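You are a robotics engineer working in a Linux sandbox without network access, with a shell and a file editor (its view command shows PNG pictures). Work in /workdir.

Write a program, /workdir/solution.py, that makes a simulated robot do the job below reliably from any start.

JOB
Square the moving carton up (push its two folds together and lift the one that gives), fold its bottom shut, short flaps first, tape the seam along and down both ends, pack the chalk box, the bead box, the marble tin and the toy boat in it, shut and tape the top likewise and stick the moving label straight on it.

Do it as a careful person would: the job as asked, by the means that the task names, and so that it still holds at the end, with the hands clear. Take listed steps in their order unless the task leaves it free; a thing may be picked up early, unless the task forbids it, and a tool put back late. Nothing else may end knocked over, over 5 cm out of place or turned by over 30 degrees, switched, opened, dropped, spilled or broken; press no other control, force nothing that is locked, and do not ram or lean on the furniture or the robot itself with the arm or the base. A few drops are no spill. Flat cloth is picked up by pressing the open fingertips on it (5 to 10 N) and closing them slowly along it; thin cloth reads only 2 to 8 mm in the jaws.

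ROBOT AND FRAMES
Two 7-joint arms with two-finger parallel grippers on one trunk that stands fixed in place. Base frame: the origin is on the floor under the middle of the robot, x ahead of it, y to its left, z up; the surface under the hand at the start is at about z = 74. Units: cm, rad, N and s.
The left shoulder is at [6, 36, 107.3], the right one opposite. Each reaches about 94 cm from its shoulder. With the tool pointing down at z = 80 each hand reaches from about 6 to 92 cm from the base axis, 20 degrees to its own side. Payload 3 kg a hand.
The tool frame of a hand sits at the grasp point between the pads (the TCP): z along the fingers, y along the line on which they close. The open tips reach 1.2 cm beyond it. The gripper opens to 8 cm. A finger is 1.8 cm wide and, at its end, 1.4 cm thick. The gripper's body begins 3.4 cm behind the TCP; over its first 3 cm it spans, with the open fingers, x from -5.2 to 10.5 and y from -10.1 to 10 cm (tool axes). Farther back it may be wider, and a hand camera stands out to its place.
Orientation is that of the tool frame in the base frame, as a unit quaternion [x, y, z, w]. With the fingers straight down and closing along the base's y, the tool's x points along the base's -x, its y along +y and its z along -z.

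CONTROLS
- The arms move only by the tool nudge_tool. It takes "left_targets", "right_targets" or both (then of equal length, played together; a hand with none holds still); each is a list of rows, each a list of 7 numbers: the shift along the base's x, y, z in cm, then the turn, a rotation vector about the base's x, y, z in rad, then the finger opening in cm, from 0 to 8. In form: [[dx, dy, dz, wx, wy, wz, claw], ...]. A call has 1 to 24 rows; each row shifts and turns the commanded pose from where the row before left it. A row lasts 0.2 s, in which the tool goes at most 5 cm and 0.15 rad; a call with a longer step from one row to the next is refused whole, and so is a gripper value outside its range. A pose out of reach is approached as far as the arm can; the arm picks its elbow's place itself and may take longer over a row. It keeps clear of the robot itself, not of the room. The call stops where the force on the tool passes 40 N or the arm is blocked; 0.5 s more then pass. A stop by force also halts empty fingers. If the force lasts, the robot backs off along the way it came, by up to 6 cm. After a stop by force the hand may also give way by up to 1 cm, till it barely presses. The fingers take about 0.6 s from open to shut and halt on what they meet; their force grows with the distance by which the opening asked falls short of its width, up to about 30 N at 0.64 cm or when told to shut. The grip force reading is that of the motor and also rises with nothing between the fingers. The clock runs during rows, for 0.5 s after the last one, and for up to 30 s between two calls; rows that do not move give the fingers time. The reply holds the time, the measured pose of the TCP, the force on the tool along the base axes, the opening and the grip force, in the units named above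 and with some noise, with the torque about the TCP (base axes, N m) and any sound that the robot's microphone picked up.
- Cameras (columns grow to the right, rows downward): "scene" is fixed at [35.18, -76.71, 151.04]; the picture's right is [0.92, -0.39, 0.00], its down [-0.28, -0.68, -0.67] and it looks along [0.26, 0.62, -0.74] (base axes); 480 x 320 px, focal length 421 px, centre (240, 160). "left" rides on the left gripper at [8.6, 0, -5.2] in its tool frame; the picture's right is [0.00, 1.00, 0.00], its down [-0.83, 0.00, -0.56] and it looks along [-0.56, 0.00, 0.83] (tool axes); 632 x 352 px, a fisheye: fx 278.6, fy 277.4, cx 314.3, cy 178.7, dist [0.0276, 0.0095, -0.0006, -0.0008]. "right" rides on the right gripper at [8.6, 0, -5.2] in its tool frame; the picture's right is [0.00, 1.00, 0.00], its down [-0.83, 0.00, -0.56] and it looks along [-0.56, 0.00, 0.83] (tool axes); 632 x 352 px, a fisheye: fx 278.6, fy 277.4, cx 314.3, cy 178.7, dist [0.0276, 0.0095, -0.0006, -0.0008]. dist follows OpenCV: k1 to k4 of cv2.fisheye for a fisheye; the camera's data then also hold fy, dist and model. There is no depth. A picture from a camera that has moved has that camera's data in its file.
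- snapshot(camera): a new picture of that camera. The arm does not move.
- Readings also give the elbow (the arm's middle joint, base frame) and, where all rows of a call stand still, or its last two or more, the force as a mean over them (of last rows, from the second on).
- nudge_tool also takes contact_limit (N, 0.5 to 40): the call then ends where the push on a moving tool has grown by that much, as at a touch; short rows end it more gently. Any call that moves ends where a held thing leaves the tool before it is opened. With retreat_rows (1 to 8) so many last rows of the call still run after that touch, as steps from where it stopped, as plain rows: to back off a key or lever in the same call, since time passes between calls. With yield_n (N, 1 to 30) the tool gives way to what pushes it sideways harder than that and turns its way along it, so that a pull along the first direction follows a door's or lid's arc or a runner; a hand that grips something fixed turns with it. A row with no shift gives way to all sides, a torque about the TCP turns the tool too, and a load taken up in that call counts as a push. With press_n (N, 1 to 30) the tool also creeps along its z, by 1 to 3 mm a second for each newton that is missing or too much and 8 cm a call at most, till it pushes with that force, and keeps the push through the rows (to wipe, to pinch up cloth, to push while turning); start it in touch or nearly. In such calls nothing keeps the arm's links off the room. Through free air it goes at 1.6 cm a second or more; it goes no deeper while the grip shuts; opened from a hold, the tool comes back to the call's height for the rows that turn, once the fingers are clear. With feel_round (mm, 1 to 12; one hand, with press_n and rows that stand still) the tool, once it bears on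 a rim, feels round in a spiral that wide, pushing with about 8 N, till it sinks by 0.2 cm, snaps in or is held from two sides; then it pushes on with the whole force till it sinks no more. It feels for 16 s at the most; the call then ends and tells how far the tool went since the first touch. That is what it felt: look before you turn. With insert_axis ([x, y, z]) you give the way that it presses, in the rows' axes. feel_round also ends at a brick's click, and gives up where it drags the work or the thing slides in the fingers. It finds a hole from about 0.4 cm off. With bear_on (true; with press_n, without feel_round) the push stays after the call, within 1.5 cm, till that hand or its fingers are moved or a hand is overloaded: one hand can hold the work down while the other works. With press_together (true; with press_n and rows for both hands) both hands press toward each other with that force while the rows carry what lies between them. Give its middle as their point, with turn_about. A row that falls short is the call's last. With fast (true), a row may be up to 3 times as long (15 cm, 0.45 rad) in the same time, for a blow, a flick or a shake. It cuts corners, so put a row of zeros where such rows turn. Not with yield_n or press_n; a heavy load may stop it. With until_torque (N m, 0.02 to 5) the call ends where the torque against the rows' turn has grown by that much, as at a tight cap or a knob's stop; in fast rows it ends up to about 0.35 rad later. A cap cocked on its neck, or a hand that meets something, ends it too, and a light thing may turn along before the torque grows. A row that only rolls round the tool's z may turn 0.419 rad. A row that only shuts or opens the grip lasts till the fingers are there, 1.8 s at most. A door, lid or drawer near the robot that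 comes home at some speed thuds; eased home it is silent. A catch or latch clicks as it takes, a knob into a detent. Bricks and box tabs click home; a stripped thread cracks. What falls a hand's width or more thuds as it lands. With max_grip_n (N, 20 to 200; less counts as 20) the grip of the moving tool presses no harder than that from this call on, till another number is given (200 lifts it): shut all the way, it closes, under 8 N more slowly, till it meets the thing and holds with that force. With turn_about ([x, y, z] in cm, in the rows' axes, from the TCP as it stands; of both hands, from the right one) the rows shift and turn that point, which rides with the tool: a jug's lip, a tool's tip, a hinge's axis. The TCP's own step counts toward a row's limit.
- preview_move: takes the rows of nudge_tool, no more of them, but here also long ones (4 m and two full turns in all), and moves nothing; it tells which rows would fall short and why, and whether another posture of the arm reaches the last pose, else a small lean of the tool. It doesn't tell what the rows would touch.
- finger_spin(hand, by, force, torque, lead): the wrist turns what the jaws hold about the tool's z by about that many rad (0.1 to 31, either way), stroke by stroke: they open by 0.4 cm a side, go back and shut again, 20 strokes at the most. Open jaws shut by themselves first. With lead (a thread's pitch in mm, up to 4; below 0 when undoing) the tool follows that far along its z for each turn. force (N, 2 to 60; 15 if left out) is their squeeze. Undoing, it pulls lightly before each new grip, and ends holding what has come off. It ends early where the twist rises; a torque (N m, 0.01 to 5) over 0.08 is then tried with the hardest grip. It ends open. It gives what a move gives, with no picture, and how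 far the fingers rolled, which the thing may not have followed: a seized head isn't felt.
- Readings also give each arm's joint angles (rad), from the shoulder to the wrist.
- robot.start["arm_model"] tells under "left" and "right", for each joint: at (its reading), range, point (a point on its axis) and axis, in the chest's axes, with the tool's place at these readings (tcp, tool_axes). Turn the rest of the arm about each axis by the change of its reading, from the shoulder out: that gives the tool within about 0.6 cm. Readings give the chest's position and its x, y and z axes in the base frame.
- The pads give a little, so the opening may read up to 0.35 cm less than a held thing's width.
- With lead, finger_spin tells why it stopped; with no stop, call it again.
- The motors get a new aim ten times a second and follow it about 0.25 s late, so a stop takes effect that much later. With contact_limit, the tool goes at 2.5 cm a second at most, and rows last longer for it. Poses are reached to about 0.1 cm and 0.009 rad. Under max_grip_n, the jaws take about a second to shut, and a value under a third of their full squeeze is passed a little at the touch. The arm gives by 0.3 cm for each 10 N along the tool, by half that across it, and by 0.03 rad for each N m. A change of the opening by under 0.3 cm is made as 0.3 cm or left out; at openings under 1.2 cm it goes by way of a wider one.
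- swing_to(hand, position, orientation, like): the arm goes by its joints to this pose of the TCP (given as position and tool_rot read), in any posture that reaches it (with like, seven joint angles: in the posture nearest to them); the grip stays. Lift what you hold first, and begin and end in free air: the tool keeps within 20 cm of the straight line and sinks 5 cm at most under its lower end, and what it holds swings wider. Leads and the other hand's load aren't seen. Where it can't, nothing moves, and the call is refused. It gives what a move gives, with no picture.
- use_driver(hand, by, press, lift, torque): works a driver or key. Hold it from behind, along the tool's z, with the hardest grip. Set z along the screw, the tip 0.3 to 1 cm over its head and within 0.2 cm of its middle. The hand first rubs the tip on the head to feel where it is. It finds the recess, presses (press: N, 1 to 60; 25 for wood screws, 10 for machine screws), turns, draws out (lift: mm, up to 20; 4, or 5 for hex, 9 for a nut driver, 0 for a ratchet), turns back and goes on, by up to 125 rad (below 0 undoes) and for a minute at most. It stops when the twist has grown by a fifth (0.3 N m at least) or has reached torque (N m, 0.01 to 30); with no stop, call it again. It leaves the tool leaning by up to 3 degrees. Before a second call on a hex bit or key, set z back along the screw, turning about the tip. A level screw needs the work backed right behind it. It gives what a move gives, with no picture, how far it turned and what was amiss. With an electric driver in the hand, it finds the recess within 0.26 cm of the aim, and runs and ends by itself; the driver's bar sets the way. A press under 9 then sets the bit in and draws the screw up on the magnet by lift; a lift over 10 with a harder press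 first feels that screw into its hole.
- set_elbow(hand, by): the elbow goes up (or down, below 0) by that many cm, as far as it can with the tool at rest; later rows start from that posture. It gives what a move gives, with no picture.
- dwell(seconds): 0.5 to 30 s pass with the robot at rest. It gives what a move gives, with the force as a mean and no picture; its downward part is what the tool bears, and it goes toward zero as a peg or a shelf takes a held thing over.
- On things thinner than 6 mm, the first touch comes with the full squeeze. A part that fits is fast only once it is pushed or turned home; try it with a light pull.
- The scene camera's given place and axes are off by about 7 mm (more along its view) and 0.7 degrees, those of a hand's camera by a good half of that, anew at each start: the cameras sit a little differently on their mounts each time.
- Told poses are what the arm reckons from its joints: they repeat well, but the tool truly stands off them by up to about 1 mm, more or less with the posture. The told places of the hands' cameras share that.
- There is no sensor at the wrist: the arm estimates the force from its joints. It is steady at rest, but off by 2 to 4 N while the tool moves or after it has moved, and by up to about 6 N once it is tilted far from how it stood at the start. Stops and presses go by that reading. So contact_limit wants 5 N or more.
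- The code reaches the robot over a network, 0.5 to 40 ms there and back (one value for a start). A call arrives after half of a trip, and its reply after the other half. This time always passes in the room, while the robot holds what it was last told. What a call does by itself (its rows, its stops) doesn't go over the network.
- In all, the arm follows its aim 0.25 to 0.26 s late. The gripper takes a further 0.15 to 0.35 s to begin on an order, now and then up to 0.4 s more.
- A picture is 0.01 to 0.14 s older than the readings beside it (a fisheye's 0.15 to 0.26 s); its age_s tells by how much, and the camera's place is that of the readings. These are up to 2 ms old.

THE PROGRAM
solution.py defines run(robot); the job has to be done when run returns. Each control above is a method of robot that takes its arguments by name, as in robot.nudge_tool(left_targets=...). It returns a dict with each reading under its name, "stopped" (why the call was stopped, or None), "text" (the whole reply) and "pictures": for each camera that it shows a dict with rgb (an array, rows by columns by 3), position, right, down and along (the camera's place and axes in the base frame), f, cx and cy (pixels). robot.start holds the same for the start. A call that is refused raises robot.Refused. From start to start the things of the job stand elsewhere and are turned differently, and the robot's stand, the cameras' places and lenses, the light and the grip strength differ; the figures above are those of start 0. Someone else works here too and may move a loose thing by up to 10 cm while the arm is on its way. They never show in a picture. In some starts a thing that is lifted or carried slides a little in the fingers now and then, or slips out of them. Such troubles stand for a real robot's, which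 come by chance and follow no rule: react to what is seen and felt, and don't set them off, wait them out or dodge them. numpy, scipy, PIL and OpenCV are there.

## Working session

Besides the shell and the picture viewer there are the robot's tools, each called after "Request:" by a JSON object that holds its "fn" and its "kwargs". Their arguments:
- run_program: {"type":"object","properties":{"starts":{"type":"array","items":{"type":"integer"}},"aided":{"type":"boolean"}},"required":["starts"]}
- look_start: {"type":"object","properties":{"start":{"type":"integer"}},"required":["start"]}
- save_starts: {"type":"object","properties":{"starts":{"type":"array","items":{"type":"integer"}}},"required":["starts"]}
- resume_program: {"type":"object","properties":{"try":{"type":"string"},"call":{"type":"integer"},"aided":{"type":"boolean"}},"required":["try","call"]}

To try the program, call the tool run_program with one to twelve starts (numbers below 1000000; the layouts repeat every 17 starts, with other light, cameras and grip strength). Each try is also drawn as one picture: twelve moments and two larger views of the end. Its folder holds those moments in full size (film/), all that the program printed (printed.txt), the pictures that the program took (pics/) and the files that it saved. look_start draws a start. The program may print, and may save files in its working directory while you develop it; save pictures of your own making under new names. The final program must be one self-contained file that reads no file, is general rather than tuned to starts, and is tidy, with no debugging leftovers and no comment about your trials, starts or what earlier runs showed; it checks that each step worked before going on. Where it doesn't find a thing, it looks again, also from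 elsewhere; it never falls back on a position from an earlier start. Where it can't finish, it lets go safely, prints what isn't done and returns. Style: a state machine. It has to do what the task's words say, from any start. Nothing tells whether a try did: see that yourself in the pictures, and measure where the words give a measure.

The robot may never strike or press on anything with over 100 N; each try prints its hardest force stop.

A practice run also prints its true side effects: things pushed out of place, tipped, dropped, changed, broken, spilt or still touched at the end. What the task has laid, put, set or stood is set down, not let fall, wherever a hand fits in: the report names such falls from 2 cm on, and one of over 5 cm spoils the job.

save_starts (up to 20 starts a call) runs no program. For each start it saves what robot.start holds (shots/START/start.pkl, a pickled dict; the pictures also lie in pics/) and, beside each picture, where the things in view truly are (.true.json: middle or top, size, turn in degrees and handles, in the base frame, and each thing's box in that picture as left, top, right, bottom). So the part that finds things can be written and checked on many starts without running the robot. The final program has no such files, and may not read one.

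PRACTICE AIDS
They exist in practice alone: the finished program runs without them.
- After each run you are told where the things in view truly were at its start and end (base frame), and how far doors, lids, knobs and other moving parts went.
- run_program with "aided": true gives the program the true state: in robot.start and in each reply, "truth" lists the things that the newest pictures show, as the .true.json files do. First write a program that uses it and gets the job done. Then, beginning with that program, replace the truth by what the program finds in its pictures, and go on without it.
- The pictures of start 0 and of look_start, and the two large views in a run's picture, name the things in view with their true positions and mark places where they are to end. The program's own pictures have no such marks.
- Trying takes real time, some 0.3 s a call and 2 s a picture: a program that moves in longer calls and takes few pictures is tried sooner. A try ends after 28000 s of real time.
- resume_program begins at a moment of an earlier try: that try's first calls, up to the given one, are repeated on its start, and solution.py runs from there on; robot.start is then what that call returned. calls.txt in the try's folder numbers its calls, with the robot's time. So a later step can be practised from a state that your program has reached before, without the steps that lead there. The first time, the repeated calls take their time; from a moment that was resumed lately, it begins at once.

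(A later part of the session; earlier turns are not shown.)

Request:
{"fn": "run_program", "kwargs": {"starts": [1000,1001,1002,1003,1004,1005,1006,1007,1008,1009,1010,1011]}}

```text
start 1000: the program ran to its end; ended at 754 s after 589 calls; force stops 0; side effects: none; picture: runs/084_start1000/film.png
truly, at the start (base frame, cm): moving carton middle [60.6, -2.2, 74.2], turned -93.0 degrees; chalk box middle [52.5, 17.3, 76.4], turned -3.0 degrees; moving carton inside top [56.1, -2.0, 81.8], turned -93.0 degrees; bead box middle [73.5, 26.0, 76.8], turned -3.0 degrees; marble tin middle [63.3, 25.6, 76.8], turned -90.0 degrees; toy boat middle [68.1, 17.0, 77.0], turned -4.0 degrees; moving label middle [70.8, -53.3, 82.6], turned -94.0 degrees; moving carton back bottom flap middle [50.8, -16.7, 75.1], turned to 0.0 degrees (shut 90.0, open 0.0); moving carton back wall middle [59.7, -17.2, 75.1], turned to 178.0 degrees (shut 90.0, open 0.0); moving carton back top flap middle [68.6, -17.7, 75.1], turned to 0.0 degrees (shut 90.0, open 0.0); moving carton front bottom flap middle [51.7, -1.7, 74.2], turned to 0.0 degrees (shut 90.0, open 0.0); red tape gun middle [64.9, -36.5, 78.0], turned -4.0 degrees; moving carton left bottom flap middle [52.3, 1.8, 74.8], turned to 0.0 degrees (shut 90.0, open 0.0); moving carton left wall middle [60.8, 1.3, 74.8], turned to 2.0 degrees (shut 90.0, open 0.0); moving carton front top flap middle [69.4, -2.7, 74.2], turned to 0.0 degrees (shut 90.0, open 0.0); moving carton left top flap middle [69.2, 0.8, 74.8], turned to 0.0 degrees (shut 90.0, open 0.0)
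truly, at the end (base frame, cm): moving carton middle [64.1, -7.0, 79.2], turned -60.0 degrees; moving label middle [54.8, -12.9, 84.5], turned 30.0 degrees; moving carton left top flap middle [54.1, -4.7, 83.9], turned to 89.9 degrees (shut 90.0, open 0.0); moving carton right top flap middle [61.2, -17.6, 83.9], turned to 89.9 degrees (shut 90.0, open 0.0); moving carton back top flap middle [54.5, -13.4, 84.3], turned to 90.0 degrees (shut 90.0, open 0.0); moving carton front top flap middle [60.8, -8.9, 84.3], turned to 90.2 degrees (shut 90.0, open 0.0); moving carton left wall middle [52.0, -1.5, 79.2], turned to 87.4 degrees (shut 90.0, open 0.0); moving carton right wall middle [63.2, -20.8, 79.2], turned to 87.4 degrees (shut 90.0, open 0.0); moving carton back wall middle [51.2, -15.3, 79.2], turned to 92.6 degrees (shut 90.0, open 0.0); red tape gun middle [64.5, -36.3, 78.0], turned -3.0 degrees; small brown play board middle [64.4, -45.0, 74.5], turned -94.0 degrees; label feeder middle [73.4, -53.5, 78.8], turned -94.0 degrees
truly, parts that move: moving carton back bottom flap turns from 90 (shut) to 0 (open) degrees: 0 at the start, -27.2 to 90.3 on the way, 90 at the end; moving carton back wall turns from 90 (shut) to 0 (open) degrees: 178 at the start, 77.7 to 178 on the way, 92.6 at the end; moving carton back top flap turns from 90 (shut) to 0 (open) degrees: 0 at the start, -124.2 to 90.2 on the way, 90 at the end; moving carton front bottom flap turns from 90 (shut) to 0 (open) degrees: 0 at the start, -29.5 to 90.1 on the way, 90 at the end; moving carton left bottom flap turns from 90 (shut) to 0 (open) degrees: 0 at the start, -1.4 to 97.3 on the way, 89.7 at the end; moving carton left wall turns from 90 (shut) to 0 (open) degrees: 2 at the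 start, 2 to 102.3 on the way, 87.4 at the end; moving carton front top flap turns from 90 (shut) to 0 (open) degrees: 0 at the start, -124.4 to 90.3 on the way, 90.2 at the end; moving carton left top flap turns from 90 (shut) to 0 (open) degrees: 0 at the start, -121.6 to 99.7 on the way, 89.9 at the end
In take_toy: what was held has slipped out

start 1001: the program ran to its end; ended at 869 s after 678 calls; force stops 1, the hardest at 40 N; side effects: none; picture: runs/084_start1001/film.png
truly, at the start (base frame, cm): moving carton middle [61.0, 2.5, 74.2], turned -90.0 degrees; chalk box middle [51.3, 43.5, 76.4], turned -89.0 degrees; moving carton inside top [56.5, 2.5, 81.8], turned -90.0 degrees; bead box middle [61.5, 23.2, 76.8], turned -89.0 degrees; marble tin middle [60.4, 33.3, 76.8], turned -176.0 degrees; toy boat middle [52.2, 27.9, 77.0], turned -90.0 degrees; moving label middle [71.2, -46.3, 82.6], turned -86.0 degrees; moving carton back bottom flap middle [52.1, -12.5, 75.1], turned to 0.0 degrees (shut 90.0, open 0.0); moving carton back wall middle [61.0, -12.5, 75.1], turned to 178.0 degrees (shut 90.0, open 0.0); red tape gun middle [62.8, -30.6, 78.0], turned 4.0 degrees; small yellow play board middle [61.7, 34.7, 74.5], turned -176.0 degrees; moving carton back top flap middle [69.9, -12.5, 75.1], turned to 0.0 degrees (shut 90.0, open 0.0); moving carton front bottom flap middle [52.1, 2.5, 74.2], turned to 0.0 degrees (shut 90.0, open 0.0); moving carton left bottom flap middle [52.5, 6.0, 74.8], turned to 0.0 degrees (shut 90.0, open 0.0); moving carton left wall middle [61.0, 6.0, 74.8], turned to 2.0 degrees (shut 90.0, open 0.0); small brown play board middle [63.6, -39.1, 74.5], turned -86.0 degrees
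truly, at the end (base frame, cm): moving carton middle [64.5, -2.2, 79.2], turned -56.0 degrees; moving label middle [55.9, -9.1, 84.5], turned 34.0 degrees; moving carton right top flap middle [62.3, -12.9, 83.9], turned to 89.9 degrees (shut 90.0, open 0.0); moving carton left top flap middle [54.4, -0.4, 83.9], turned to 89.9 degrees (shut 90.0, open 0.0); moving carton back top flap middle [55.3, -9.1, 84.3], turned to 89.8 degrees (shut 90.0, open 0.0); moving carton front top flap middle [61.3, -4.3, 84.3], turned to 90.2 degrees (shut 90.0, open 0.0); moving carton right wall middle [64.5, -16.0, 79.2], turned to 87.5 degrees (shut 90.0, open 0.0); moving carton left wall middle [52.1, 2.6, 79.2], turned to 87.5 degrees (shut 90.0, open 0.0); moving carton back wall middle [52.1, -11.2, 79.2], turned to 92.5 degrees (shut 90.0, open 0.0); red tape gun middle [62.9, -30.7, 78.0], turned 4.0 degrees; small brown play board middle [63.6, -39.1, 74.5], turned -86.0 degrees; label feeder middle [73.8, -46.1, 78.8], turned -86.0 degrees; moving carton leaflet middle [94.4, 2.2, 87.3], turned -81.0 degrees
truly, parts that move: moving carton back bottom flap turns from 90 (shut) to 0 (open) degrees: 0 at the start, -28.2 to 90.3 on the way, 90 at the end; moving carton back wall turns from 90 (shut) to 0 (open) degrees: 178 at the start, 81.6 to 178 on the way, 92.5 at the end; moving carton back top flap turns from 90 (shut) to 0 (open) degrees: 0 at the start, -126.8 to 90 on the way, 89.8 at the end; moving carton front bottom flap turns from 90 (shut) to 0 (open) degrees: 0 at the start, -28.4 to 90 on the way, 90 at the end; moving carton left bottom flap turns from 90 (shut) to 0 (open) degrees: 0 at the start, -1.4 to 98.6 on the way, 89.7 at the end; moving carton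 left wall turns from 90 (shut) to 0 (open) degrees: 2 at the start, 2 to 98.4 on the way, 87.5 at the end; moving carton front top flap turns from 90 (shut) to 0 (open) degrees: 0 at the start, -123.8 to 90.3 on the way, 90.2 at the end; moving carton left top flap turns from 90 (shut) to 0 (open) degrees: 0 at the start, -124.3 to 93.4 on the way, 89.9 at the end
In place_flat: a move ended early (stopped in row 9 (right hand): the force on the tool passed its limit at 40 N (the readings are from after the stop); the commanded pose is now the measured one)
No tape is seen on the carton's left end
In take_toy: what was held has slipped out

start 1002: the program ran to its end; ended at 750 s after 564 calls; force stops 0; side effects: none; picture: runs/084_start1002/film.png
truly, at the start (base frame, cm): moving carton middle [56.6, 13.8, 74.2], turned -81.0 degrees; chalk box middle [52.4, 35.1, 76.4], turned -3.0 degrees; moving carton inside top [52.1, 13.1, 81.8], turned -81.0 degrees; bead box middle [73.3, 44.0, 76.8], turned -3.0 degrees; marble tin middle [63.1, 43.5, 76.8], turned -90.0 degrees; toy boat middle [68.0, 35.0, 77.0], turned -4.0 degrees; moving label middle [69.0, -36.6, 82.6], turned -90.0 degrees; moving carton back wall middle [58.9, -1.0, 75.1], turned to 178.0 degrees (shut 90.0, open 0.0); moving carton back top flap middle [67.6, 0.4, 75.1], turned to 0.0 degrees (shut 90.0, open 0.0); moving carton back bottom flap middle [50.1, -2.4, 75.1], turned to 0.0 degrees (shut 90.0, open 0.0); red tape gun middle [61.8, -20.3, 78.0], turned 0.0 degrees; moving carton front top flap middle [65.3, 15.2, 74.2], turned to 0.0 degrees (shut 90.0, open 0.0); moving carton left wall middle [56.0, 17.3, 74.8], turned to 2.0 degrees (shut 90.0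, open 0.0); moving carton left top flap middle [64.4, 18.6, 74.8], turned to 0.0 degrees (shut 90.0, open 0.0); moving carton front bottom flap middle [47.8, 12.5, 74.2], turned to 0.0 degrees (shut 90.0, open 0.0); moving carton left bottom flap middle [47.6, 16.0, 74.8], turned to 0.0 degrees (shut 90.0, open 0.0)
truly, at the end (base frame, cm): moving carton middle [63.1, 8.6, 79.3], turned -49.0 degrees; moving label middle [55.0, 0.9, 84.5], turned 41.0 degrees; moving carton right top flap middle [62.2, -2.3, 84.0], turned to 89.9 degrees (shut 90.0, open 0.0); moving carton left top flap middle [52.8, 9.0, 84.0], turned to 89.9 degrees (shut 90.0, open 0.0); moving carton back top flap middle [54.8, 0.6, 84.3], turned to 89.8 degrees (shut 90.0, open 0.0); moving carton front top flap middle [60.2, 6.1, 84.3], turned to 90.2 degrees (shut 90.0, open 0.0); moving carton right wall middle [64.8, -5.1, 79.3], turned to 87.5 degrees (shut 90.0, open 0.0); moving carton left wall middle [50.2, 11.8, 79.3], turned to 87.5 degrees (shut 90.0, open 0.0); moving carton back wall middle [51.9, -1.9, 79.2], turned to 92.5 degrees (shut 90.0, open 0.0); red tape gun middle [61.6, -20.0, 78.0], turned 0.0 degrees; small brown play board middle [62.0, -28.8, 74.5], turned -90.0 degrees; label feeder middle [71.6, -36.6, 78.8], turned -90.0 degrees
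truly, parts that move: moving carton back wall turns from 90 (shut) to 0 (open) degrees: 178 at the start, 83.7 to 178 on the way, 92.5 at the end; moving carton back top flap turns from 90 (shut) to 0 (open) degrees: 0 at the start, -127 to 89.8 on the way, 89.8 at the end; moving carton back bottom flap turns from 90 (shut) to 0 (open) degrees: 0 at the start, -27.9 to 89.9 on the way, 89.8 at the end; moving carton front top flap turns from 90 (shut) to 0 (open) degrees: 0 at the start, -124 to 90.3 on the way, 90.2 at the end; moving carton left wall turns from 90 (shut) to 0 (open) degrees: 2 at the start, 2 to 96.3 on the way, 87.5 at the end; moving carton left top flap turns from 90 (shut) to 0 (open) degrees: 0 at the start, -124 to 102.2 on the way, 89.9 at the end; moving carton front bottom flap turns from 90 (shut) to 0 (open) degrees: 0 at the start, -27.5 to 89.8 on the way, 89.8 at the end; moving carton left bottom flap turns from 90 (shut) to 0 (open) degrees: 0 at the start, -1.5 to 96.6 on the way, 89.7 at the end
In take_gun: a move ended early (stopped in row 9 (right hand): the force on the tool changed by as much as was asked; the commanded pose now lies on the row's line, as far along as the tool got)

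start 1003: the program ran to its end; ended at 709 s after 549 calls; force stops 0; side effects: none; picture: runs/084_start1003/film.png
truly, at the start (base frame, cm): chalk box middle [51.8, 17.0, 76.4], turned -4.0 degrees; moving carton inside top [56.9, -1.8, 81.8], turned -95.0 degrees; bead box middle [72.9, 25.5, 76.8], turned -4.0 degrees; marble tin middle [62.6, 25.2, 76.8], turned -91.0 degrees; toy boat middle [67.3, 16.5, 77.0], turned -5.0 degrees; moving label middle [68.9, -52.4, 82.6], turned -91.0 degrees; moving carton back wall middle [60.0, -17.2, 75.1], turned to 178.0 degrees (shut 90.0, open 0.0); moving carton back top flap middle [68.8, -18.0, 75.1], turned to 0.0 degrees (shut 90.0, open 0.0); moving carton right wall middle [59.6, -20.7, 74.4], turned to 2.0 degrees (shut 90.0, open 0.0); moving carton back bottom flap middle [51.1, -16.3, 75.1], turned to 0.0 degrees (shut 90.0, open 0.0); red tape gun middle [62.2, -35.9, 78.0], turned -1.0 degrees; small yellow play board middle [61.4, 26.6, 74.5], turned -91.0 degrees; moving carton left bottom flap middle [53.3, 2.1, 74.8], turned to 0.0 degrees (shut 90.0, open 0.0); moving carton front top flap middle [70.2, -3.1, 74.2], turned to 0.0 degrees (shut 90.0, open 0.0); moving carton left wall middle [61.7, 1.3, 74.8], turned to 2.0 degrees (shut 90.0, open 0.0); moving carton left top flap middle [70.2, 0.5, 74.8], turned to 0.0 degrees (shut 90.0, open 0.0)
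truly, at the end (base frame, cm): moving carton middle [64.6, -8.1, 79.2], turned -61.0 degrees; moving label middle [55.2, -13.9, 84.5], turned 30.0 degrees; moving carton right top flap middle [61.5, -18.6, 83.9], turned to 89.9 degrees (shut 90.0, open 0.0); moving carton left top flap middle [54.5, -5.6, 83.9], turned to 89.9 degrees (shut 90.0, open 0.0); moving carton back top flap middle [54.8, -14.3, 84.3], turned to 89.9 degrees (shut 90.0, open 0.0); moving carton front top flap middle [61.2, -10.0, 84.3], turned to 90.2 degrees (shut 90.0, open 0.0); moving carton right wall middle [63.5, -21.9, 79.2], turned to 87.6 degrees (shut 90.0, open 0.0); moving carton left wall middle [52.5, -2.4, 79.2], turned to 87.6 degrees (shut 90.0, open 0.0); moving carton back wall middle [51.5, -16.2, 79.2], turned to 92.4 degrees (shut 90.0, open 0.0); red tape gun middle [61.7, -35.9, 78.0], turned -1.0 degrees; small brown play board middle [62.1, -44.5, 74.5], turned -91.0 degrees; label feeder middle [71.5, -52.5, 78.8], turned -91.0 degrees; moving carton leaflet middle [97.1, -12.2, 87.3], turned -85.0 degrees
truly, parts that move: moving carton back wall turns from 90 (shut) to 0 (open) degrees: 178 at the start, 73.5 to 178 on the way, 92.4 at the end; moving carton back top flap turns from 90 (shut) to 0 (open) degrees: 0 at the start, -127 to 90.1 on the way, 89.9 at the end; moving carton right wall turns from 90 (shut) to 0 (open) degrees: 2 at the start, 2 to 106.5 on the way, 87.6 at the end; moving carton back bottom flap turns from 90 (shut) to 0 (open) degrees: 0 at the start, -27.8 to 90.3 on the way, 90 at the end; moving carton left bottom flap turns from 90 (shut) to 0 (open) degrees: 0 at the start, -1.2 to 96 on the way, 89.7 at the end; moving carton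 front top flap turns from 90 (shut) to 0 (open) degrees: 0 at the start, -121.9 to 90.3 on the way, 90.2 at the end; moving carton left wall turns from 90 (shut) to 0 (open) degrees: 2 at the start, 2 to 106.5 on the way, 87.6 at the end; moving carton left top flap turns from 90 (shut) to 0 (open) degrees: 0 at the start, -122.1 to 93.3 on the way, 89.9 at the end

start 1004: the program ran to its end; ended at 706 s after 533 calls; force stops 0; side effects: none; picture: runs/084_start1004/film.png
truly, at the start (base frame, cm): moving carton middle [67.8, -7.1, 74.2], turned -84.0 degrees; chalk box middle [78.0, 14.8, 76.4], turned 77.0 degrees; moving carton inside top [63.4, -7.5, 81.8], turned -84.0 degrees; bead box middle [72.9, 36.9, 76.8], turned 77.0 degrees; marble tin middle [71.6, 26.8, 76.8], turned -10.0 degrees; toy boat middle [80.9, 30.1, 77.0], turned 76.0 degrees; moving label middle [80.7, -58.0, 82.6], turned -90.0 degrees; small yellow play board middle [70.0, 25.7, 74.5], turned -10.0 degrees; moving carton back bottom flap middle [60.5, -22.9, 75.1], turned to 0.0 degrees (shut 90.0, open 0.0); moving carton front bottom flap middle [59.0, -8.0, 74.2], turned to 0.0 degrees (shut 90.0, open 0.0); moving carton left bottom flap middle [59.0, -4.5, 74.8], turned to 0.0 degrees (shut 90.0, open 0.0); moving carton back wall middle [69.4, -22.0, 75.1], turned to 178.0 degrees (shut 90.0, open 0.0); moving carton left wall middle [67.5, -3.6, 74.8], turned to 2.0 degrees (shut 90.0, open 0.0); moving carton back top flap middle [78.2, -21.1, 75.1], turned to 0.0 degrees (shut 90.0, open 0.0); moving carton left top flap middle [75.9, -2.7, 74.8], turned to 0.0 degrees (shut 90.0, open 0.0)
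truly, at the end (base frame, cm): moving carton middle [70.7, -7.7, 79.2], turned -64.0 degrees; moving label middle [60.9, -13.1, 84.5], turned 26.0 degrees; moving carton right top flap middle [67.1, -18.0, 83.9], turned to 89.8 degrees (shut 90.0, open 0.0); moving carton left top flap middle [60.8, -4.7, 83.9], turned to 89.8 degrees (shut 90.0, open 0.0); moving carton back top flap middle [60.6, -13.3, 84.3], turned to 90.0 degrees (shut 90.0, open 0.0); moving carton front top flap middle [67.3, -9.4, 84.3], turned to 90.2 degrees (shut 90.0, open 0.0); moving carton right wall middle [68.9, -21.4, 79.2], turned to 87.7 degrees (shut 90.0, open 0.0); moving carton left wall middle [59.0, -1.3, 79.2], turned to 87.7 degrees (shut 90.0, open 0.0); moving carton back wall middle [57.2, -15.0, 79.2], turned to 92.3 degrees (shut 90.0, open 0.0); red tape gun middle [73.5, -41.6, 78.0], turned 1.0 degrees; small brown play board middle [73.8, -50.2, 74.5], turned -90.0 degrees; small yellow play board middle [70.1, 26.0, 74.5], turned -9.0 degrees
truly, parts that move: moving carton back bottom flap turns from 90 (shut) to 0 (open) degrees: 0 at the start, -27.6 to 90.3 on the way, 90 at the end; moving carton front bottom flap turns from 90 (shut) to 0 (open) degrees: 0 at the start, -28.9 to 90.1 on the way, 90 at the end; moving carton left bottom flap turns from 90 (shut) to 0 (open) degrees: 0 at the start, 0 to 96.3 on the way, 89.7 at the end; moving carton back wall turns from 90 (shut) to 0 (open) degrees: 178 at the start, 79.4 to 178 on the way, 92.3 at the end; moving carton left wall turns from 90 (shut) to 0 (open) degrees: 2 at the start, 2 to 100.6 on the way, 87.7 at the end; moving carton back top flap turns from 90 (shut) to 0 (open) degrees: 0 at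 the start, -126.7 to 90.2 on the way, 90 at the end; moving carton left top flap turns from 90 (shut) to 0 (open) degrees: 0 at the start, -122.7 to 98.4 on the way, 89.8 at the end; moving carton front top flap turns from 90 (shut) to 0 (open) degrees: 0 at the start, -122.5 to 90.3 on the way, 90.2 at the end

start 1005: the program ran to its end; ended at 744 s after 555 calls; force stops 0; side effects: none; picture: runs/084_start1005/film.png
truly, at the start (base frame, cm): moving carton middle [48.2, 5.6, 74.2], turned -72.0 degrees; chalk box middle [42.5, 29.0, 76.4], turned -4.0 degrees; moving carton inside top [43.9, 4.2, 81.8], turned -72.0 degrees; bead box middle [63.6, 37.4, 76.8], turned -4.0 degrees; marble tin middle [53.4, 37.1, 76.8], turned -91.0 degrees; toy boat middle [58.1, 28.5, 77.0], turned -5.0 degrees; moving label middle [63.1, -44.9, 82.6], turned -87.0 degrees; small yellow play board middle [52.1, 38.6, 74.5], turned -91.0 degrees; moving carton back wall middle [52.8, -8.7, 75.1], turned to 178.0 degrees (shut 90.0, open 0.0); moving carton back bottom flap middle [44.4, -11.4, 75.1], turned to 0.0 degrees (shut 90.0, open 0.0); moving carton back top flap middle [61.3, -5.9, 75.1], turned to 0.0 degrees (shut 90.0, open 0.0); moving carton front bottom flap middle [39.7, 2.8, 74.2], turned to 0.0 degrees (shut 90.0, open 0.0); moving carton left wall middle [47.1, 8.9, 74.8], turned to 2.0 degrees (shut 90.0, open 0.0); moving carton left bottom flap middle [39.0, 6.3, 74.8], turned to 0.0 degrees (shut 90.0, open 0.0); moving carton front top flap middle [56.6, 8.3, 74.2], turned to 0.0 degrees (shut 90.0, open 0.0); moving carton left top flap middle [55.2, 11.6, 74.8], turned to 0.0 degrees (shut 90.0, open 0.0)
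truly, at the end (base frame, cm): moving carton middle [64.1, 0.5, 79.2], turned -55.0 degrees; moving label middle [55.5, -6.4, 84.5], turned 35.0 degrees; moving carton right top flap middle [62.1, -10.3, 83.9], turned to 89.7 degrees (shut 90.0, open 0.0); moving carton left top flap middle [53.9, 1.9, 83.9], turned to 89.7 degrees (shut 90.0, open 0.0); moving carton back top flap middle [55.0, -6.7, 84.3], turned to 89.7 degrees (shut 90.0, open 0.0); moving carton front top flap middle [61.0, -1.7, 84.3], turned to 89.9 degrees (shut 90.0, open 0.0); moving carton right wall middle [64.4, -13.3, 79.2], turned to 87.6 degrees (shut 90.0, open 0.0); moving carton left wall middle [51.5, 4.9, 79.2], turned to 87.6 degrees (shut 90.0, open 0.0); moving carton back wall middle [51.9, -8.9, 79.2], turned to 92.4 degrees (shut 90.0, open 0.0); red tape gun middle [54.5, -29.0, 78.0], turned 3.0 degrees; moving carton leaflet middle [92.0, 5.7, 87.3], turned -98.0 degrees; small brown play board middle [55.6, -37.5, 74.5], turned -87.0 degrees; label feeder middle [65.7, -44.8, 78.8], turned -87.0 degrees
truly, parts that move: moving carton back wall turns from 90 (shut) to 0 (open) degrees: 178 at the start, 83.8 to 178 on the way, 92.4 at the end; moving carton back bottom flap turns from 90 (shut) to 0 (open) degrees: 0 at the start, -27.3 to 90.3 on the way, 90 at the end; moving carton back top flap turns from 90 (shut) to 0 (open) degrees: 0 at the start, -126.3 to 89.8 on the way, 89.7 at the end; moving carton front bottom flap turns from 90 (shut) to 0 (open) degrees: 0 at the start, -28.1 to 90.1 on the way, 90 at the end; moving carton left wall turns from 90 (shut) to 0 (open) degrees: 2 at the start, 2 to 96.2 on the way, 87.6 at the end; moving carton left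 bottom flap turns from 90 (shut) to 0 (open) degrees: 0 at the start, -0.5 to 96.1 on the way, 89.7 at the end; moving carton front top flap turns from 90 (shut) to 0 (open) degrees: 0 at the start, -122.8 to 90 on the way, 89.9 at the end; moving carton left top flap turns from 90 (shut) to 0 (open) degrees: 0 at the start, -122 to 92.6 on the way, 89.7 at the end

start 1006: the program ran to its end; ended at 732 s after 555 calls; force stops 0; side effects: none; picture: runs/084_start1006/film.png
truly, at the start (base frame, cm): chalk box middle [52.5, 32.3, 76.4], turned -3.0 degrees; moving carton inside top [61.1, 13.5, 81.8], turned -96.0 degrees; bead box middle [73.5, 41.0, 76.8], turned -3.0 degrees; marble tin middle [63.3, 40.6, 76.8], turned -90.0 degrees; toy boat middle [68.1, 32.0, 77.0], turned -4.0 degrees; moving label middle [70.0, -37.1, 82.6], turned -92.0 degrees; red tape gun middle [63.5, -20.5, 78.0], turned -2.0 degrees; moving carton back top flap middle [72.9, -2.7, 75.1], turned to 0.0 degrees (shut 90.0, open 0.0); moving carton back wall middle [64.1, -1.9, 75.1], turned to 178.0 degrees (shut 90.0, open 0.0); moving carton back bottom flap middle [55.2, -1.0, 75.1], turned to 0.0 degrees (shut 90.0, open 0.0); small brown play board middle [63.3, -29.1, 74.5], turned -92.0 degrees; label feeder middle [72.6, -37.2, 78.8], turned -92.0 degrees; moving carton front top flap middle [74.4, 12.2, 74.2], turned to 0.0 degrees (shut 90.0, open 0.0); small yellow play board middle [62.0, 42.0, 74.5], turned -90.0 degrees; moving carton left bottom flap middle [57.4, 17.4, 74.8], turned to 0.0 degrees (shut 90.0, open 0.0); moving carton left top flap middle [74.3, 15.7, 74.8], turned to 0.0 degrees (shut 90.0, open 0.0)
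truly, at the end (base frame, cm): moving carton middle [63.5, 9.1, 79.2], turned -47.0 degrees; moving label middle [55.7, 1.2, 84.5], turned 43.0 degrees; moving carton right top flap middle [62.9, -1.8, 83.9], turned to 89.7 degrees (shut 90.0, open 0.0); moving carton left top flap middle [53.2, 9.2, 83.9], turned to 89.7 degrees (shut 90.0, open 0.0); moving carton front top flap middle [60.7, 6.5, 84.3], turned to 90.0 degrees (shut 90.0, open 0.0); moving carton back top flap middle [55.4, 0.9, 84.3], turned to 90.0 degrees (shut 90.0, open 0.0); moving carton right wall middle [65.6, -4.5, 79.2], turned to 87.7 degrees (shut 90.0, open 0.0); moving carton left wall middle [50.5, 11.9, 79.2], turned to 87.7 degrees (shut 90.0, open 0.0); moving carton back wall middle [52.6, -1.7, 79.2], turned to 92.3 degrees (shut 90.0, open 0.0); red tape gun middle [63.4, -20.1, 78.0], turned -2.0 degrees; small brown play board middle [63.4, -29.1, 74.5], turned -92.0 degrees; moving carton leaflet middle [93.7, 16.0, 87.3], turned -89.0 degrees; label feeder middle [72.6, -37.2, 78.8], turned -92.0 degrees
truly, parts that move: moving carton back top flap turns from 90 (shut) to 0 (open) degrees: 0 at the start, -125.7 to 90.1 on the way, 90 at the end; moving carton back wall turns from 90 (shut) to 0 (open) degrees: 178 at the start, 85.4 to 178 on the way, 92.3 at the end; moving carton back bottom flap turns from 90 (shut) to 0 (open) degrees: 0 at the start, -28.3 to 90.3 on the way, 90 at the end; moving carton front top flap turns from 90 (shut) to 0 (open) degrees: 0 at the start, -123.4 to 90.1 on the way, 90 at the end; moving carton left bottom flap turns from 90 (shut) to 0 (open) degrees: 0 at the start, 0 to 96.3 on the way, 89.7 at the end; moving carton left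 top flap turns from 90 (shut) to 0 (open) degrees: 0 at the start, -123.4 to 92.4 on the way, 89.7 at the end; moving carton front bottom flap turns from 90 (shut) to 0 (open) degrees: 0 at the start, -26.8 to 90.3 on the way, 90 at the end; moving carton left wall turns from 90 (shut) to 0 (open) degrees: 2 at the start, 2 to 94.6 on the way, 87.7 at the end

start 1007: the program ran to its end; ended at 730 s after 555 calls; force stops 0; side effects: none; picture: runs/084_start1007/film.png
truly, at the start (base frame, cm): moving carton middle [56.8, 9.7, 74.2], turned -86.0 degrees; chalk box middle [46.0, 53.0, 76.4], turned -101.0 degrees; moving carton inside top [52.3, 9.4, 81.8], turned -86.0 degrees; bead box middle [51.9, 31.0, 76.8], turned -101.0 degrees; marble tin middle [52.8, 41.2, 76.8], turned 172.0 degrees; toy boat middle [43.7, 37.6, 77.0], turned -102.0 degrees; moving label middle [66.0, -41.4, 82.6], turned -87.0 degrees; small yellow play board middle [54.4, 42.3, 74.5], turned 172.0 degrees; moving carton back top flap middle [66.8, -4.6, 75.1], turned to 0.0 degrees (shut 90.0, open 0.0); moving carton back wall middle [57.9, -5.2, 75.1], turned to 178.0 degrees (shut 90.0, open 0.0); moving carton front top flap middle [65.7, 10.4, 74.2], turned to 0.0 degrees (shut 90.0, open 0.0); moving carton left top flap middle [65.0, 13.8, 74.8], turned to 0.0 degrees (shut 90.0, open 0.0); moving carton left wall middle [56.5, 13.2, 74.8], turned to 2.0 degrees (shut 90.0, open 0.0); moving carton back bottom flap middle [49.1, -5.9, 75.1], turned to 0.0 degrees (shut 90.0, open 0.0); moving carton right bottom flap middle [49.7, -9.4, 74.4], turned to -0.0 degrees (shut 90.0, open 0.0); moving carton front bottom flap middle [47.9, 9.0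, 74.2], turned to 0.0 degrees (shut 90.0, open 0.0)
truly, at the end (base frame, cm): moving carton middle [64.1, 2.9, 79.2], turned -53.0 degrees; moving label middle [55.6, -4.1, 84.5], turned 37.0 degrees; moving carton left top flap middle [53.8, 4.0, 83.9], turned to 89.8 degrees (shut 90.0, open 0.0); moving carton right top flap middle [62.4, -8.0, 83.9], turned to 89.8 degrees (shut 90.0, open 0.0); moving carton front top flap middle [61.0, 0.6, 84.3], turned to 90.2 degrees (shut 90.0, open 0.0); moving carton back top flap middle [55.2, -4.6, 84.3], turned to 90.1 degrees (shut 90.0, open 0.0); moving carton left wall middle [51.4, 6.9, 79.2], turned to 87.5 degrees (shut 90.0, open 0.0); moving carton right wall middle [64.9, -10.9, 79.2], turned to 87.5 degrees (shut 90.0, open 0.0); moving carton back wall middle [52.2, -6.9, 79.2], turned to 92.5 degrees (shut 90.0, open 0.0); red tape gun middle [57.4, -25.2, 78.0], turned 4.0 degrees; small brown play board middle [58.8, -34.0, 74.5], turned -87.0 degrees; label feeder middle [68.9, -41.2, 78.8], turned -87.0 degrees; moving carton leaflet middle [95.7, 3.6, 87.3], turned -88.0 degrees
truly, parts that move: moving carton back top flap turns from 90 (shut) to 0 (open) degrees: 0 at the start, -127 to 90.3 on the way, 90.1 at the end; moving carton back wall turns from 90 (shut) to 0 (open) degrees: 178 at the start, 74.3 to 178 on the way, 92.5 at the end; moving carton front top flap turns from 90 (shut) to 0 (open) degrees: 0 at the start, -122.9 to 90.3 on the way, 90.2 at the end; moving carton left top flap turns from 90 (shut) to 0 (open) degrees: 0 at the start, -123.3 to 92.7 on the way, 89.8 at the end; moving carton left wall turns from 90 (shut) to 0 (open) degrees: 2 at the start, 2 to 105.7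 on the way, 87.5 at the end; moving carton back bottom flap turns from 90 (shut) to 0 (open) degrees: 0 at the start, -27.1 to 90.3 on the way, 90 at the end; moving carton right bottom flap turns from 90 (shut) to 0 (open) degrees: -0 at the start, -1.4 to 94.8 on the way, 89.7 at the end; moving carton front bottom flap turns from 90 (shut) to 0 (open) degrees: 0 at the start, -28.2 to 90.3 on the way, 90 at the end

start 1008: the program ran to its end; ended at 738 s after 554 calls; force stops 0; side effects: none; picture: runs/084_start1008/film.png
truly, at the start (base frame, cm): moving carton middle [53.4, -5.2, 74.2], turned -92.0 degrees; chalk box middle [66.5, 39.9, 76.4], turned 172.0 degrees; moving carton inside top [48.9, -5.1, 81.8], turned -92.0 degrees; bead box middle [44.7, 33.2, 76.8], turned 172.0 degrees; marble tin middle [54.9, 32.6, 76.8], turned 85.0 degrees; toy boat middle [51.0, 41.6, 77.0], turned 171.0 degrees; moving label middle [63.4, -58.9, 82.6], turned -91.0 degrees; small yellow play board middle [56.1, 31.1, 74.5], turned 85.0 degrees; moving carton back top flap middle [61.8, -20.5, 75.1], turned to 0.0 degrees (shut 90.0, open 0.0); moving carton back wall middle [52.9, -20.2, 75.1], turned to 178.0 degrees (shut 90.0, open 0.0); red tape gun middle [56.6, -42.5, 78.0], turned -1.0 degrees; moving carton back bottom flap middle [44.0, -20.0, 75.1], turned to 0.0 degrees (shut 90.0, open 0.0); moving carton left wall middle [53.5, -1.7, 74.8], turned to 2.0 degrees (shut 90.0, open 0.0); moving carton left bottom flap middle [45.0, -1.5, 74.8], turned to 0.0 degrees (shut 90.0, open 0.0); moving carton front top flap middle [62.2, -5.5, 74.2], turned to 0.0 degrees (shut 90.0, open 0.0); moving carton left top flap middle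 [62.0, -2.0, 74.8], turned to 0.0 degrees (shut 90.0, open 0.0)
truly, at the end (base frame, cm): moving carton middle [64.3, -5.0, 79.2], turned -58.0 degrees; moving label middle [55.2, -11.5, 84.5], turned 32.0 degrees; moving carton right top flap middle [61.7, -15.6, 83.9], turned to 89.8 degrees (shut 90.0, open 0.0); moving carton left top flap middle [54.1, -2.9, 83.9], turned to 89.8 degrees (shut 90.0, open 0.0); moving carton back top flap middle [54.8, -11.6, 84.3], turned to 90.1 degrees (shut 90.0, open 0.0); moving carton front top flap middle [61.0, -7.0, 84.3], turned to 90.2 degrees (shut 90.0, open 0.0); moving carton right wall middle [63.8, -18.8, 79.2], turned to 87.5 degrees (shut 90.0, open 0.0); moving carton left wall middle [52.0, 0.2, 79.2], turned to 87.5 degrees (shut 90.0, open 0.0); moving carton back wall middle [51.5, -13.6, 79.2], turned to 92.5 degrees (shut 90.0, open 0.0); red tape gun middle [56.3, -42.2, 78.0], turned 0.0 degrees; moving carton leaflet middle [97.2, -5.1, 87.3], turned -78.0 degrees
truly, parts that move: moving carton back top flap turns from 90 (shut) to 0 (open) degrees: 0 at the start, -126 to 90.3 on the way, 90.1 at the end; moving carton back wall turns from 90 (shut) to 0 (open) degrees: 178 at the start, 82.9 to 178 on the way, 92.5 at the end; moving carton back bottom flap turns from 90 (shut) to 0 (open) degrees: 0 at the start, -27.7 to 90.3 on the way, 90 at the end; moving carton left wall turns from 90 (shut) to 0 (open) degrees: 2 at the start, 2 to 97.1 on the way, 87.5 at the end; moving carton left bottom flap turns from 90 (shut) to 0 (open) degrees: 0 at the start, 0 to 97.2 on the way, 89.7 at the end; moving carton front top flap turns from 90 (shut) to 0 (open) degrees: 0 at the start,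 -123.8 to 90.3 on the way, 90.2 at the end; moving carton left top flap turns from 90 (shut) to 0 (open) degrees: 0 at the start, -122.1 to 92.3 on the way, 89.8 at the end; moving carton front bottom flap turns from 90 (shut) to 0 (open) degrees: 0 at the start, -28.5 to 90.3 on the way, 90 at the end

start 1009: the program ran to its end; ended at 729 s after 553 calls; force stops 0; side effects: none; picture: runs/084_start1009/film.png
truly, at the start (base frame, cm): moving carton middle [63.3, 2.5, 74.2], turned -69.0 degrees; chalk box middle [57.5, 22.3, 76.4], turned -3.0 degrees; moving carton inside top [59.1, 0.8, 81.8], turned -69.0 degrees; bead box middle [78.5, 31.0, 76.8], turned -3.0 degrees; marble tin middle [68.3, 30.6, 76.8], turned -90.0 degrees; toy boat middle [73.1, 22.0, 77.0], turned -4.0 degrees; moving label middle [74.2, -50.4, 82.6], turned -92.0 degrees; moving carton back bottom flap middle [60.5, -14.7, 75.1], turned to 0.0 degrees (shut 90.0, open 0.0); moving carton front bottom flap middle [55.0, -0.8, 74.2], turned to 0.0 degrees (shut 90.0, open 0.0); moving carton back wall middle [68.7, -11.5, 75.1], turned to 178.0 degrees (shut 90.0, open 0.0); moving carton left bottom flap middle [54.1, 2.6, 74.8], turned to 0.0 degrees (shut 90.0, open 0.0); red tape gun middle [67.6, -33.8, 78.0], turned -2.0 degrees; moving carton left wall middle [62.0, 5.7, 74.8], turned to 2.0 degrees (shut 90.0, open 0.0); moving carton back top flap middle [77.0, -8.3, 75.1], turned to 0.0 degrees (shut 90.0, open 0.0); small brown play board middle [67.4, -42.3, 74.5], turned -92.0 degrees; small yellow play board middle [67.0, 32.0, 74.5], turned -90.0 degrees
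truly, at the end (base frame, cm): moving carton middle [64.8, -3.8, 79.2], turned -58.0 degrees; moving label middle [55.9, -10.3, 84.5], turned 32.0 degrees; moving carton left top flap middle [54.7, -1.9, 83.9], turned to 89.8 degrees (shut 90.0, open 0.0); moving carton right top flap middle [62.3, -14.5, 83.9], turned to 89.8 degrees (shut 90.0, open 0.0); moving carton front top flap middle [61.6, -5.9, 84.3], turned to 90.2 degrees (shut 90.0, open 0.0); moving carton back top flap middle [55.4, -10.5, 84.3], turned to 90.0 degrees (shut 90.0, open 0.0); moving carton left wall middle [52.5, 1.3, 79.2], turned to 87.5 degrees (shut 90.0, open 0.0); moving carton right wall middle [64.5, -17.7, 79.2], turned to 87.5 degrees (shut 90.0, open 0.0); moving carton back wall middle [52.2, -12.6, 79.2], turned to 92.5 degrees (shut 90.0, open 0.0); red tape gun middle [67.5, -33.6, 78.0], turned -1.0 degrees; small brown play board middle [67.7, -42.4, 74.5], turned -92.0 degrees; label feeder middle [77.1, -50.4, 78.8], turned -92.0 degrees
truly, parts that move: moving carton back bottom flap turns from 90 (shut) to 0 (open) degrees: 0 at the start, -28.1 to 90.3 on the way, 90 at the end; moving carton front bottom flap turns from 90 (shut) to 0 (open) degrees: 0 at the start, -27.1 to 90.3 on the way, 90 at the end; moving carton back wall turns from 90 (shut) to 0 (open) degrees: 178 at the start, 79.5 to 178 on the way, 92.5 at the end; moving carton left bottom flap turns from 90 (shut) to 0 (open) degrees: 0 at the start, -1.5 to 95.4 on the way, 89.7 at the end; moving carton left wall turns from 90 (shut) to 0 (open) degrees: 2 at the start, 2 to 100.6 on the way, 87.5 at the end; moving carton back top flap turns from 90 (shut) to 0 (open) degrees: 0 at the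 start, -125.3 to 90.2 on the way, 90 at the end; moving carton front top flap turns from 90 (shut) to 0 (open) degrees: 0 at the start, -123.3 to 90.3 on the way, 90.2 at the end; moving carton left top flap turns from 90 (shut) to 0 (open) degrees: 0 at the start, -123 to 99.7 on the way, 89.8 at the end

start 1010: the program ran to its end; ended at 757 s after 568 calls; force stops 0; side effects: none; picture: runs/084_start1010/film.png
truly, at the start (base frame, cm): moving carton middle [47.8, 3.0, 74.2], turned -80.0 degrees; chalk box middle [63.7, 28.8, 76.4], turned 96.0 degrees; moving carton inside top [43.4, 2.3, 81.8], turned -80.0 degrees; bead box middle [51.7, 48.1, 76.8], turned 96.0 degrees; marble tin middle [53.7, 38.1, 76.8], turned 9.0 degrees; toy boat middle [61.4, 44.2, 77.0], turned 95.0 degrees; moving label middle [59.0, -47.7, 82.6], turned -88.0 degrees; moving carton back top flap middle [59.1, -10.2, 75.1], turned to 0.0 degrees (shut 90.0, open 0.0); moving carton back wall middle [50.4, -11.7, 75.1], turned to 178.0 degrees (shut 90.0, open 0.0); red tape gun middle [51.4, -31.6, 78.0], turned 2.0 degrees; moving carton back bottom flap middle [41.6, -13.3, 75.1], turned to 0.0 degrees (shut 90.0, open 0.0); small yellow play board middle [52.6, 36.6, 74.5], turned 9.0 degrees; moving carton front top flap middle [56.6, 4.5, 74.2], turned to 0.0 degrees (shut 90.0, open 0.0); moving carton left top flap middle [55.6, 7.9, 74.8], turned to 0.0 degrees (shut 90.0, open 0.0); moving carton left wall middle [47.2, 6.5, 74.8], turned to 2.0 degrees (shut 90.0, open 0.0); moving carton leaflet middle [82.3, 5.7, 87.3], turned -92.0 degrees
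truly, at the end (base frame, cm): moving carton middle [64.4, -3.4, 79.2], turned -57.0 degrees; moving label middle [55.3, -9.7, 84.5], turned 33.0 degrees; moving carton left top flap middle [54.3, -1.6, 83.9], turned to 89.8 degrees (shut 90.0, open 0.0); moving carton right top flap middle [62.1, -14.1, 83.9], turned to 89.8 degrees (shut 90.0, open 0.0); moving carton back top flap middle [55.1, -10.2, 84.3], turned to 90.1 degrees (shut 90.0, open 0.0); moving carton front top flap middle [61.2, -5.5, 84.3], turned to 90.1 degrees (shut 90.0, open 0.0); moving carton right wall middle [64.3, -17.2, 79.2], turned to 87.5 degrees (shut 90.0, open 0.0); moving carton left wall middle [52.1, 1.5, 79.2], turned to 87.5 degrees (shut 90.0, open 0.0); moving carton back wall middle [51.9, -12.3, 79.2], turned to 92.5 degrees (shut 90.0, open 0.0); red tape gun middle [51.2, -31.6, 78.0], turned 2.0 degrees; moving carton leaflet middle [82.3, 5.7, 87.3], turned -92.0 degrees; label feeder middle [61.6, -47.6, 78.8], turned -88.0 degrees; small brown play board middle [51.8, -40.1, 74.5], turned -88.0 degrees
truly, parts that move: moving carton back top flap turns from 90 (shut) to 0 (open) degrees: 0 at the start, -125.9 to 90.3 on the way, 90.1 at the end; moving carton back wall turns from 90 (shut) to 0 (open) degrees: 178 at the start, 75.6 to 178 on the way, 92.5 at the end; moving carton back bottom flap turns from 90 (shut) to 0 (open) degrees: 0 at the start, -27.5 to 90.3 on the way, 90 at the end; moving carton front top flap turns from 90 (shut) to 0 (open) degrees: 0 at the start, -123.2 to 90.3 on the way, 90.1 at the end; moving carton left top flap turns from 90 (shut) to 0 (open) degrees: 0 at the start, -122.3 to 91.9 on the way, 89.8 at the end; moving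 carton left wall turns from 90 (shut) to 0 (open) degrees: 2 at the start, 2 to 104.4 on the way, 87.5 at the end; moving carton front bottom flap turns from 90 (shut) to 0 (open) degrees: 0 at the start, -28.1 to 90.3 on the way, 90 at the end; moving carton left bottom flap turns from 90 (shut) to 0 (open) degrees: 0 at the start, -0.9 to 95.7 on the way, 89.7 at the end
In take_toy: what was held has slipped out

start 1011: the program ran to its end; ended at 725 s after 554 calls; force stops 0; side effects: none; picture: runs/084_start1011/film.png
truly, at the start (base frame, cm): moving carton middle [71.0, -7.5, 74.2], turned -90.0 degrees; chalk box middle [83.8, 19.6, 76.4], turned 84.0 degrees; moving carton inside top [66.5, -7.5, 81.8], turned -90.0 degrees; bead box middle [76.2, 41.1, 76.8], turned 84.0 degrees; marble tin middle [76.1, 30.9, 76.8], turned -3.0 degrees; toy boat middle [84.9, 35.2, 77.0], turned 83.0 degrees; moving label middle [79.0, -59.8, 82.6], turned -90.0 degrees; moving carton back bottom flap middle [62.1, -22.5, 75.1], turned to 0.0 degrees (shut 90.0, open 0.0); moving carton back wall middle [71.0, -22.5, 75.1], turned to 178.0 degrees (shut 90.0, open 0.0); moving carton front bottom flap middle [62.1, -7.5, 74.2], turned to 0.0 degrees (shut 90.0, open 0.0); moving carton right wall middle [71.0, -26.0, 74.4], turned to 2.0 degrees (shut 90.0, open 0.0); moving carton left bottom flap middle [62.5, -4.0, 74.8], turned to 0.0 degrees (shut 90.0, open 0.0); moving carton left wall middle [71.0, -4.0, 74.8], turned to 2.0 degrees (shut 90.0, open 0.0); moving carton back top flap middle [79.9, -22.5, 75.1], turned to 0.0 degrees (shut 90.0, open 0.0); red tape gun middle [71.9, -43.4, 78.0], turned 0.0 degrees; moving carton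 front top flap middle [79.9, -7.5, 74.2], turned to 0.0 degrees (shut 90.0, open 0.0)
truly, at the end (base frame, cm): moving carton middle [68.7, -3.9, 79.2], turned -60.0 degrees; moving label middle [59.3, -9.9, 84.5], turned 30.0 degrees; moving carton left top flap middle [58.6, -1.6, 83.9], turned to 89.9 degrees (shut 90.0, open 0.0); moving carton right top flap middle [65.8, -14.5, 83.9], turned to 89.9 degrees (shut 90.0, open 0.0); moving carton front top flap middle [65.4, -5.8, 84.3], turned to 90.2 degrees (shut 90.0, open 0.0); moving carton back top flap middle [59.0, -10.2, 84.3], turned to 90.0 degrees (shut 90.0, open 0.0); moving carton right wall middle [67.8, -17.7, 79.2], turned to 87.6 degrees (shut 90.0, open 0.0); moving carton left wall middle [56.6, 1.6, 79.2], turned to 87.6 degrees (shut 90.0, open 0.0); moving carton back wall middle [55.7, -12.2, 79.2], turned to 92.4 degrees (shut 90.0, open 0.0); red tape gun middle [71.9, -43.6, 78.0], turned -1.0 degrees; moving carton leaflet middle [106.0, -15.0, 87.3], turned -90.0 degrees
truly, parts that move: moving carton back bottom flap turns from 90 (shut) to 0 (open) degrees: 0 at the start, -28 to 90.3 on the way, 90 at the end; moving carton back wall turns from 90 (shut) to 0 (open) degrees: 178 at the start, 84.2 to 178 on the way, 92.4 at the end; moving carton front bottom flap turns from 90 (shut) to 0 (open) degrees: 0 at the start, -27.8 to 90.2 on the way, 90 at the end; moving carton right wall turns from 90 (shut) to 0 (open) degrees: 2 at the start, 2 to 95.8 on the way, 87.6 at the end; moving carton left bottom flap turns from 90 (shut) to 0 (open) degrees: 0 at the start, -1.5 to 96.6 on the way, 89.7 at the end; moving carton left wall turns from 90 (shut) to 0 (open) degrees: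 2 at the start, 2 to 95.8 on the way, 87.6 at the end; moving carton back top flap turns from 90 (shut) to 0 (open) degrees: 0 at the start, -126.2 to 90.2 on the way, 90 at the end; moving carton front top flap turns from 90 (shut) to 0 (open) degrees: 0 at the start, -122.5 to 90.3 on the way, 90.2 at the end
```

```bash
cd /workdir; cp solution.py tmp/solution_084.py; ls runs/084_start1001; ls runs/084_start1001/pics | head -6; ls runs/084_start1001/pics | wc -l; cat runs/084_start1001/pics/$(ls runs/084_start1001/pics | grep json | sed -n 5p) | head -c 900; echo; head -24 runs/084_start1001/calls.txt | cut -c1-200; cat dev/lib.py | cut -c1-220
```

```text
calls.txt
film
film.png
pics
printed.txt
solution.py
000_left.json
000_left.png
000_right.json
000_right.png
000_scene.json
000_scene.png
234
{"position": [40.62, -22.0, 122.86], "right": [-0.0004, 1.0, 0.0005], "down": [0.9258, 0.0002, 0.3781], "along": [0.3781, 0.0006, -0.9258], "f": 278.6, "cx": 314.3, "cy": 178.7, "fy": 277.4, "dist": [0.0276, 0.0095, -0.0006, -0.0008], "model": "fisheye", "age_s": 0.234}
1 1.3 s nudge_tool
2 3.9 s swing_to
3 6.2 s swing_to
4 7.0 s nudge_tool
5 7.0 s preview_move
6 9.4 s swing_to
7 12.3 s swing_to
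8 13.1 s nudge_tool
9 13.1 s preview_move
10 13.8 s nudge_tool
11 13.8 s snapshot
12 13.9 s snapshot
13 14.7 s preview_move
14 15.4 s nudge_tool
15 15.5 s preview_move
16 18.2 s nudge_tool
17 20.8 s swing_to
18 23.1 s swing_to
19 25.2 s swing_to
20 27.4 s swing_to
21 28.6 s nudge_tool
22 28.6 s preview_move
23 29.4 s nudge_tool
24 29.4 s snapshot
import glob,sys,os,pickle,json
exec(''.join(open(f).read() for f in sorted(glob.glob('/workdir/src/[a-y]_*.py'))))
np.set_printoptions(precision=1, suppress=True, linewidth=220)
def best(hand,poses):
    q=postures(hand,poses[0])
    if not len(q): return -9,None,None
    r,e=follow(hand,q,poses); i=np.argmax(r); return r[i],q[i],e[i]
def rd(f): return pickle.load(open(f,'rb'))
def cams(): return {h:Camera() for h in HANDS}
def view(f,C):
    d=rd(f); n=os.path.basename(f)[:-4]; h=LEFT if (n[-1]=='l' or n[0]=='l') else RIGHT; st=d['state']
    at=lambda h:(np.array(st[h+'_position']),Rotation.from_quat(st[h+'_tool_rot']).as_matrix(),st[h+'_opening']); v=View(C[h],d['pic'],at(h),at(OTHER[h])); v.truth={t['name']:t for t in d['truth'] or []}; v.state=st; v.f
    return v
def draw(v,fits,k=1):
    im=(v.raw*(.55+.45*v.free[...,None])).astype(np.uint8); im=cv2.resize(im,None,fx=k,fy=k,interpolation=cv2.INTER_CUBIC)
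    for f in fits:
        for vv,index,shares,pix,nor,w in f.pairs:
            if vv is v:
                m=v.project(on_slabs(f.shape(*f.values),index,shares)); ok=(np.linalg.norm(m-pix,axis=1)<2.1)&(w>.25)
                for p,o in zip(m,ok): cv2.circle(im,tuple(int((x+.5)*k*16-8) for x in p),12,(0,255,0) if o else (255,0,0),-1,cv2.LINE_AA,4)
    return im
def layout(s):
    """all that is known of a layout at its start"""
    T={}
    fs=[f for k in range(s%17,400,17) for f in glob.glob('/workdir/shots/%d/pics/*.true.json'%k)]
    for f in fs:
        for t in json.load(open(f))['things']: T[t['name']]=t
    for k in range(s%17,400,17):
        for f in glob.glob('/workdir/runs/*_start%d/[lr][12].pkl'%k)+glob.glob('/workdir/runs/*_start%d/00?_survey*.pkl'%k):
            try:
                for t in rd(f)['truth'] or []: T.setdefault(t['name'],t)
            except Exception: pass
    return T
def show(ims,cols=2,scale=1):
    ims=[cv2.resize(i,None,fx=scale,fy=scale,interpolation=cv2.INTER_AREA if scale<1 else cv2.INTER_CUBIC) for i in ims]
    H=max(i.shape[0] for i in ims); W=max(i.shape[1] for i in ims); out=np.zeros((-(-len(ims)//cols)*H,cols*W,3),np.uint8)
    for k,i in enumerate(ims): out[k//cols*H:k//cols*H+i.shape[0],k%cols*W:k%cols*W+i.shape[1]]=i if i.ndim==3 else i[...,None]
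    cv2.imwrite('/workdir/tmp/m.png',out[...,::-1])
def start_of(f): return int(f.split('_start')[1].split('/')[0])
def runviews(d,pat='*'):
    """views of a run with the cameras as calibrated there"""
    d=glob.glob('/workdir/runs/%s*'%d)[0]; ck=rd(sorted(glob.glob(d+'/ck_*.pkl'))[-1]); C=cams()
    for h in HANDS: C[h].__dict__.update(ck['cams'][h])
    return [view(f,C) for f in sorted(glob.glob(d+'/[0-9]*_%s.pkl'%pat))]
def ortho(v,P,z,ar,br,res=20):
    A,B=np.meshgrid(np.arange(ar[0],ar[1],1/res),np.arange(br[1],br[0],-1/res))
    im=v.sample(v.raw,v.project(P(0,0,z)+A[...,None]*P.a+B[...,None]*P.b)).copy(); ov=im.copy()
    for a in range(int(np.ceil(ar[0])),int(ar[1])+1):
        x=int((a-ar[0])*res); cv2.line(ov,(x,0),(x,9999),(0,255,255),1)
        if a%2==0: cv2.putText(im,str(a),(x+1,10),0,.35,(0,0,255),1); cv2.putText(ov,str(a),(x+1,10),0,.35,(0,0,255),1)
    for b in range(int(np.ceil(br[0])),int(br[1])+1):
        y=int((br[1]-b)*res); cv2.line(ov,(0,y),(9999,y),(0,255,255),1)
        if b%2==0: cv2.putText(im,str(b),(1,y-1),0,.35,(0,0,255),1); cv2.putText(ov,str(b),(1,y-1),0,.35,(0,0,255),1)
    return cv2.addWeighted(im,.8,ov,.2,0)
def job(run,state,k=0):
    ck=rd(sorted(glob.glob('runs/%s/ck_*_%s.pkl'%(run,state)))[k]); un=lambda v:Place(*v[1:]) if isinstance(v,tuple) and len(v)==4 and isinstance(v[0],str) else {k:un(x) for k,x in v.items()} if isinstance(v,dict) else v
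    j=Job.__new__(Job); j.__dict__.update(un(ck['job'])); j.boards=un(ck['eyes'])['boards']; j.ck=ck; return j
num=lambda f:int(os.path.basename(f).split('_')[0 if os.path.basename(f)[0].isdigit() else 1])
def visits(run,state):
    """(job after the state, views taken in it) for each visit of a state"""
    d='/workdir/runs/'+run; cks=sorted(glob.glob(d+'/ck_*.pkl'),key=lambda f:(num(f),os.path.getmtime(f))); C=cams()
    for h in HANDS: C[h].__dict__.update(rd(cks[-1])['cams'][h])
    un=lambda v:Place(*v[1:]) if isinstance(v,tuple) and len(v)==4 and isinstance(v[0],str) else {k:un(x) for k,x in v.items()} if isinstance(v,dict) else v
    for a,b in zip(cks,cks[1:]+[None]):
        if a.endswith('_%s.pkl'%state):
            ck=rd(b or a); j=Job.__new__(Job); j.__dict__.update(un(ck['job'])); j.boards=un(ck['eyes'])['boards']; j.ck=ck
            j.before=un(rd(a)['job'])
            yield j,[view(f,C) for f in sorted(glob.glob(d+'/[0-9]*_%s_?.pkl'%state),key=num) if num(a)<num(f)<=(num(b) if b else 1e9)]
```

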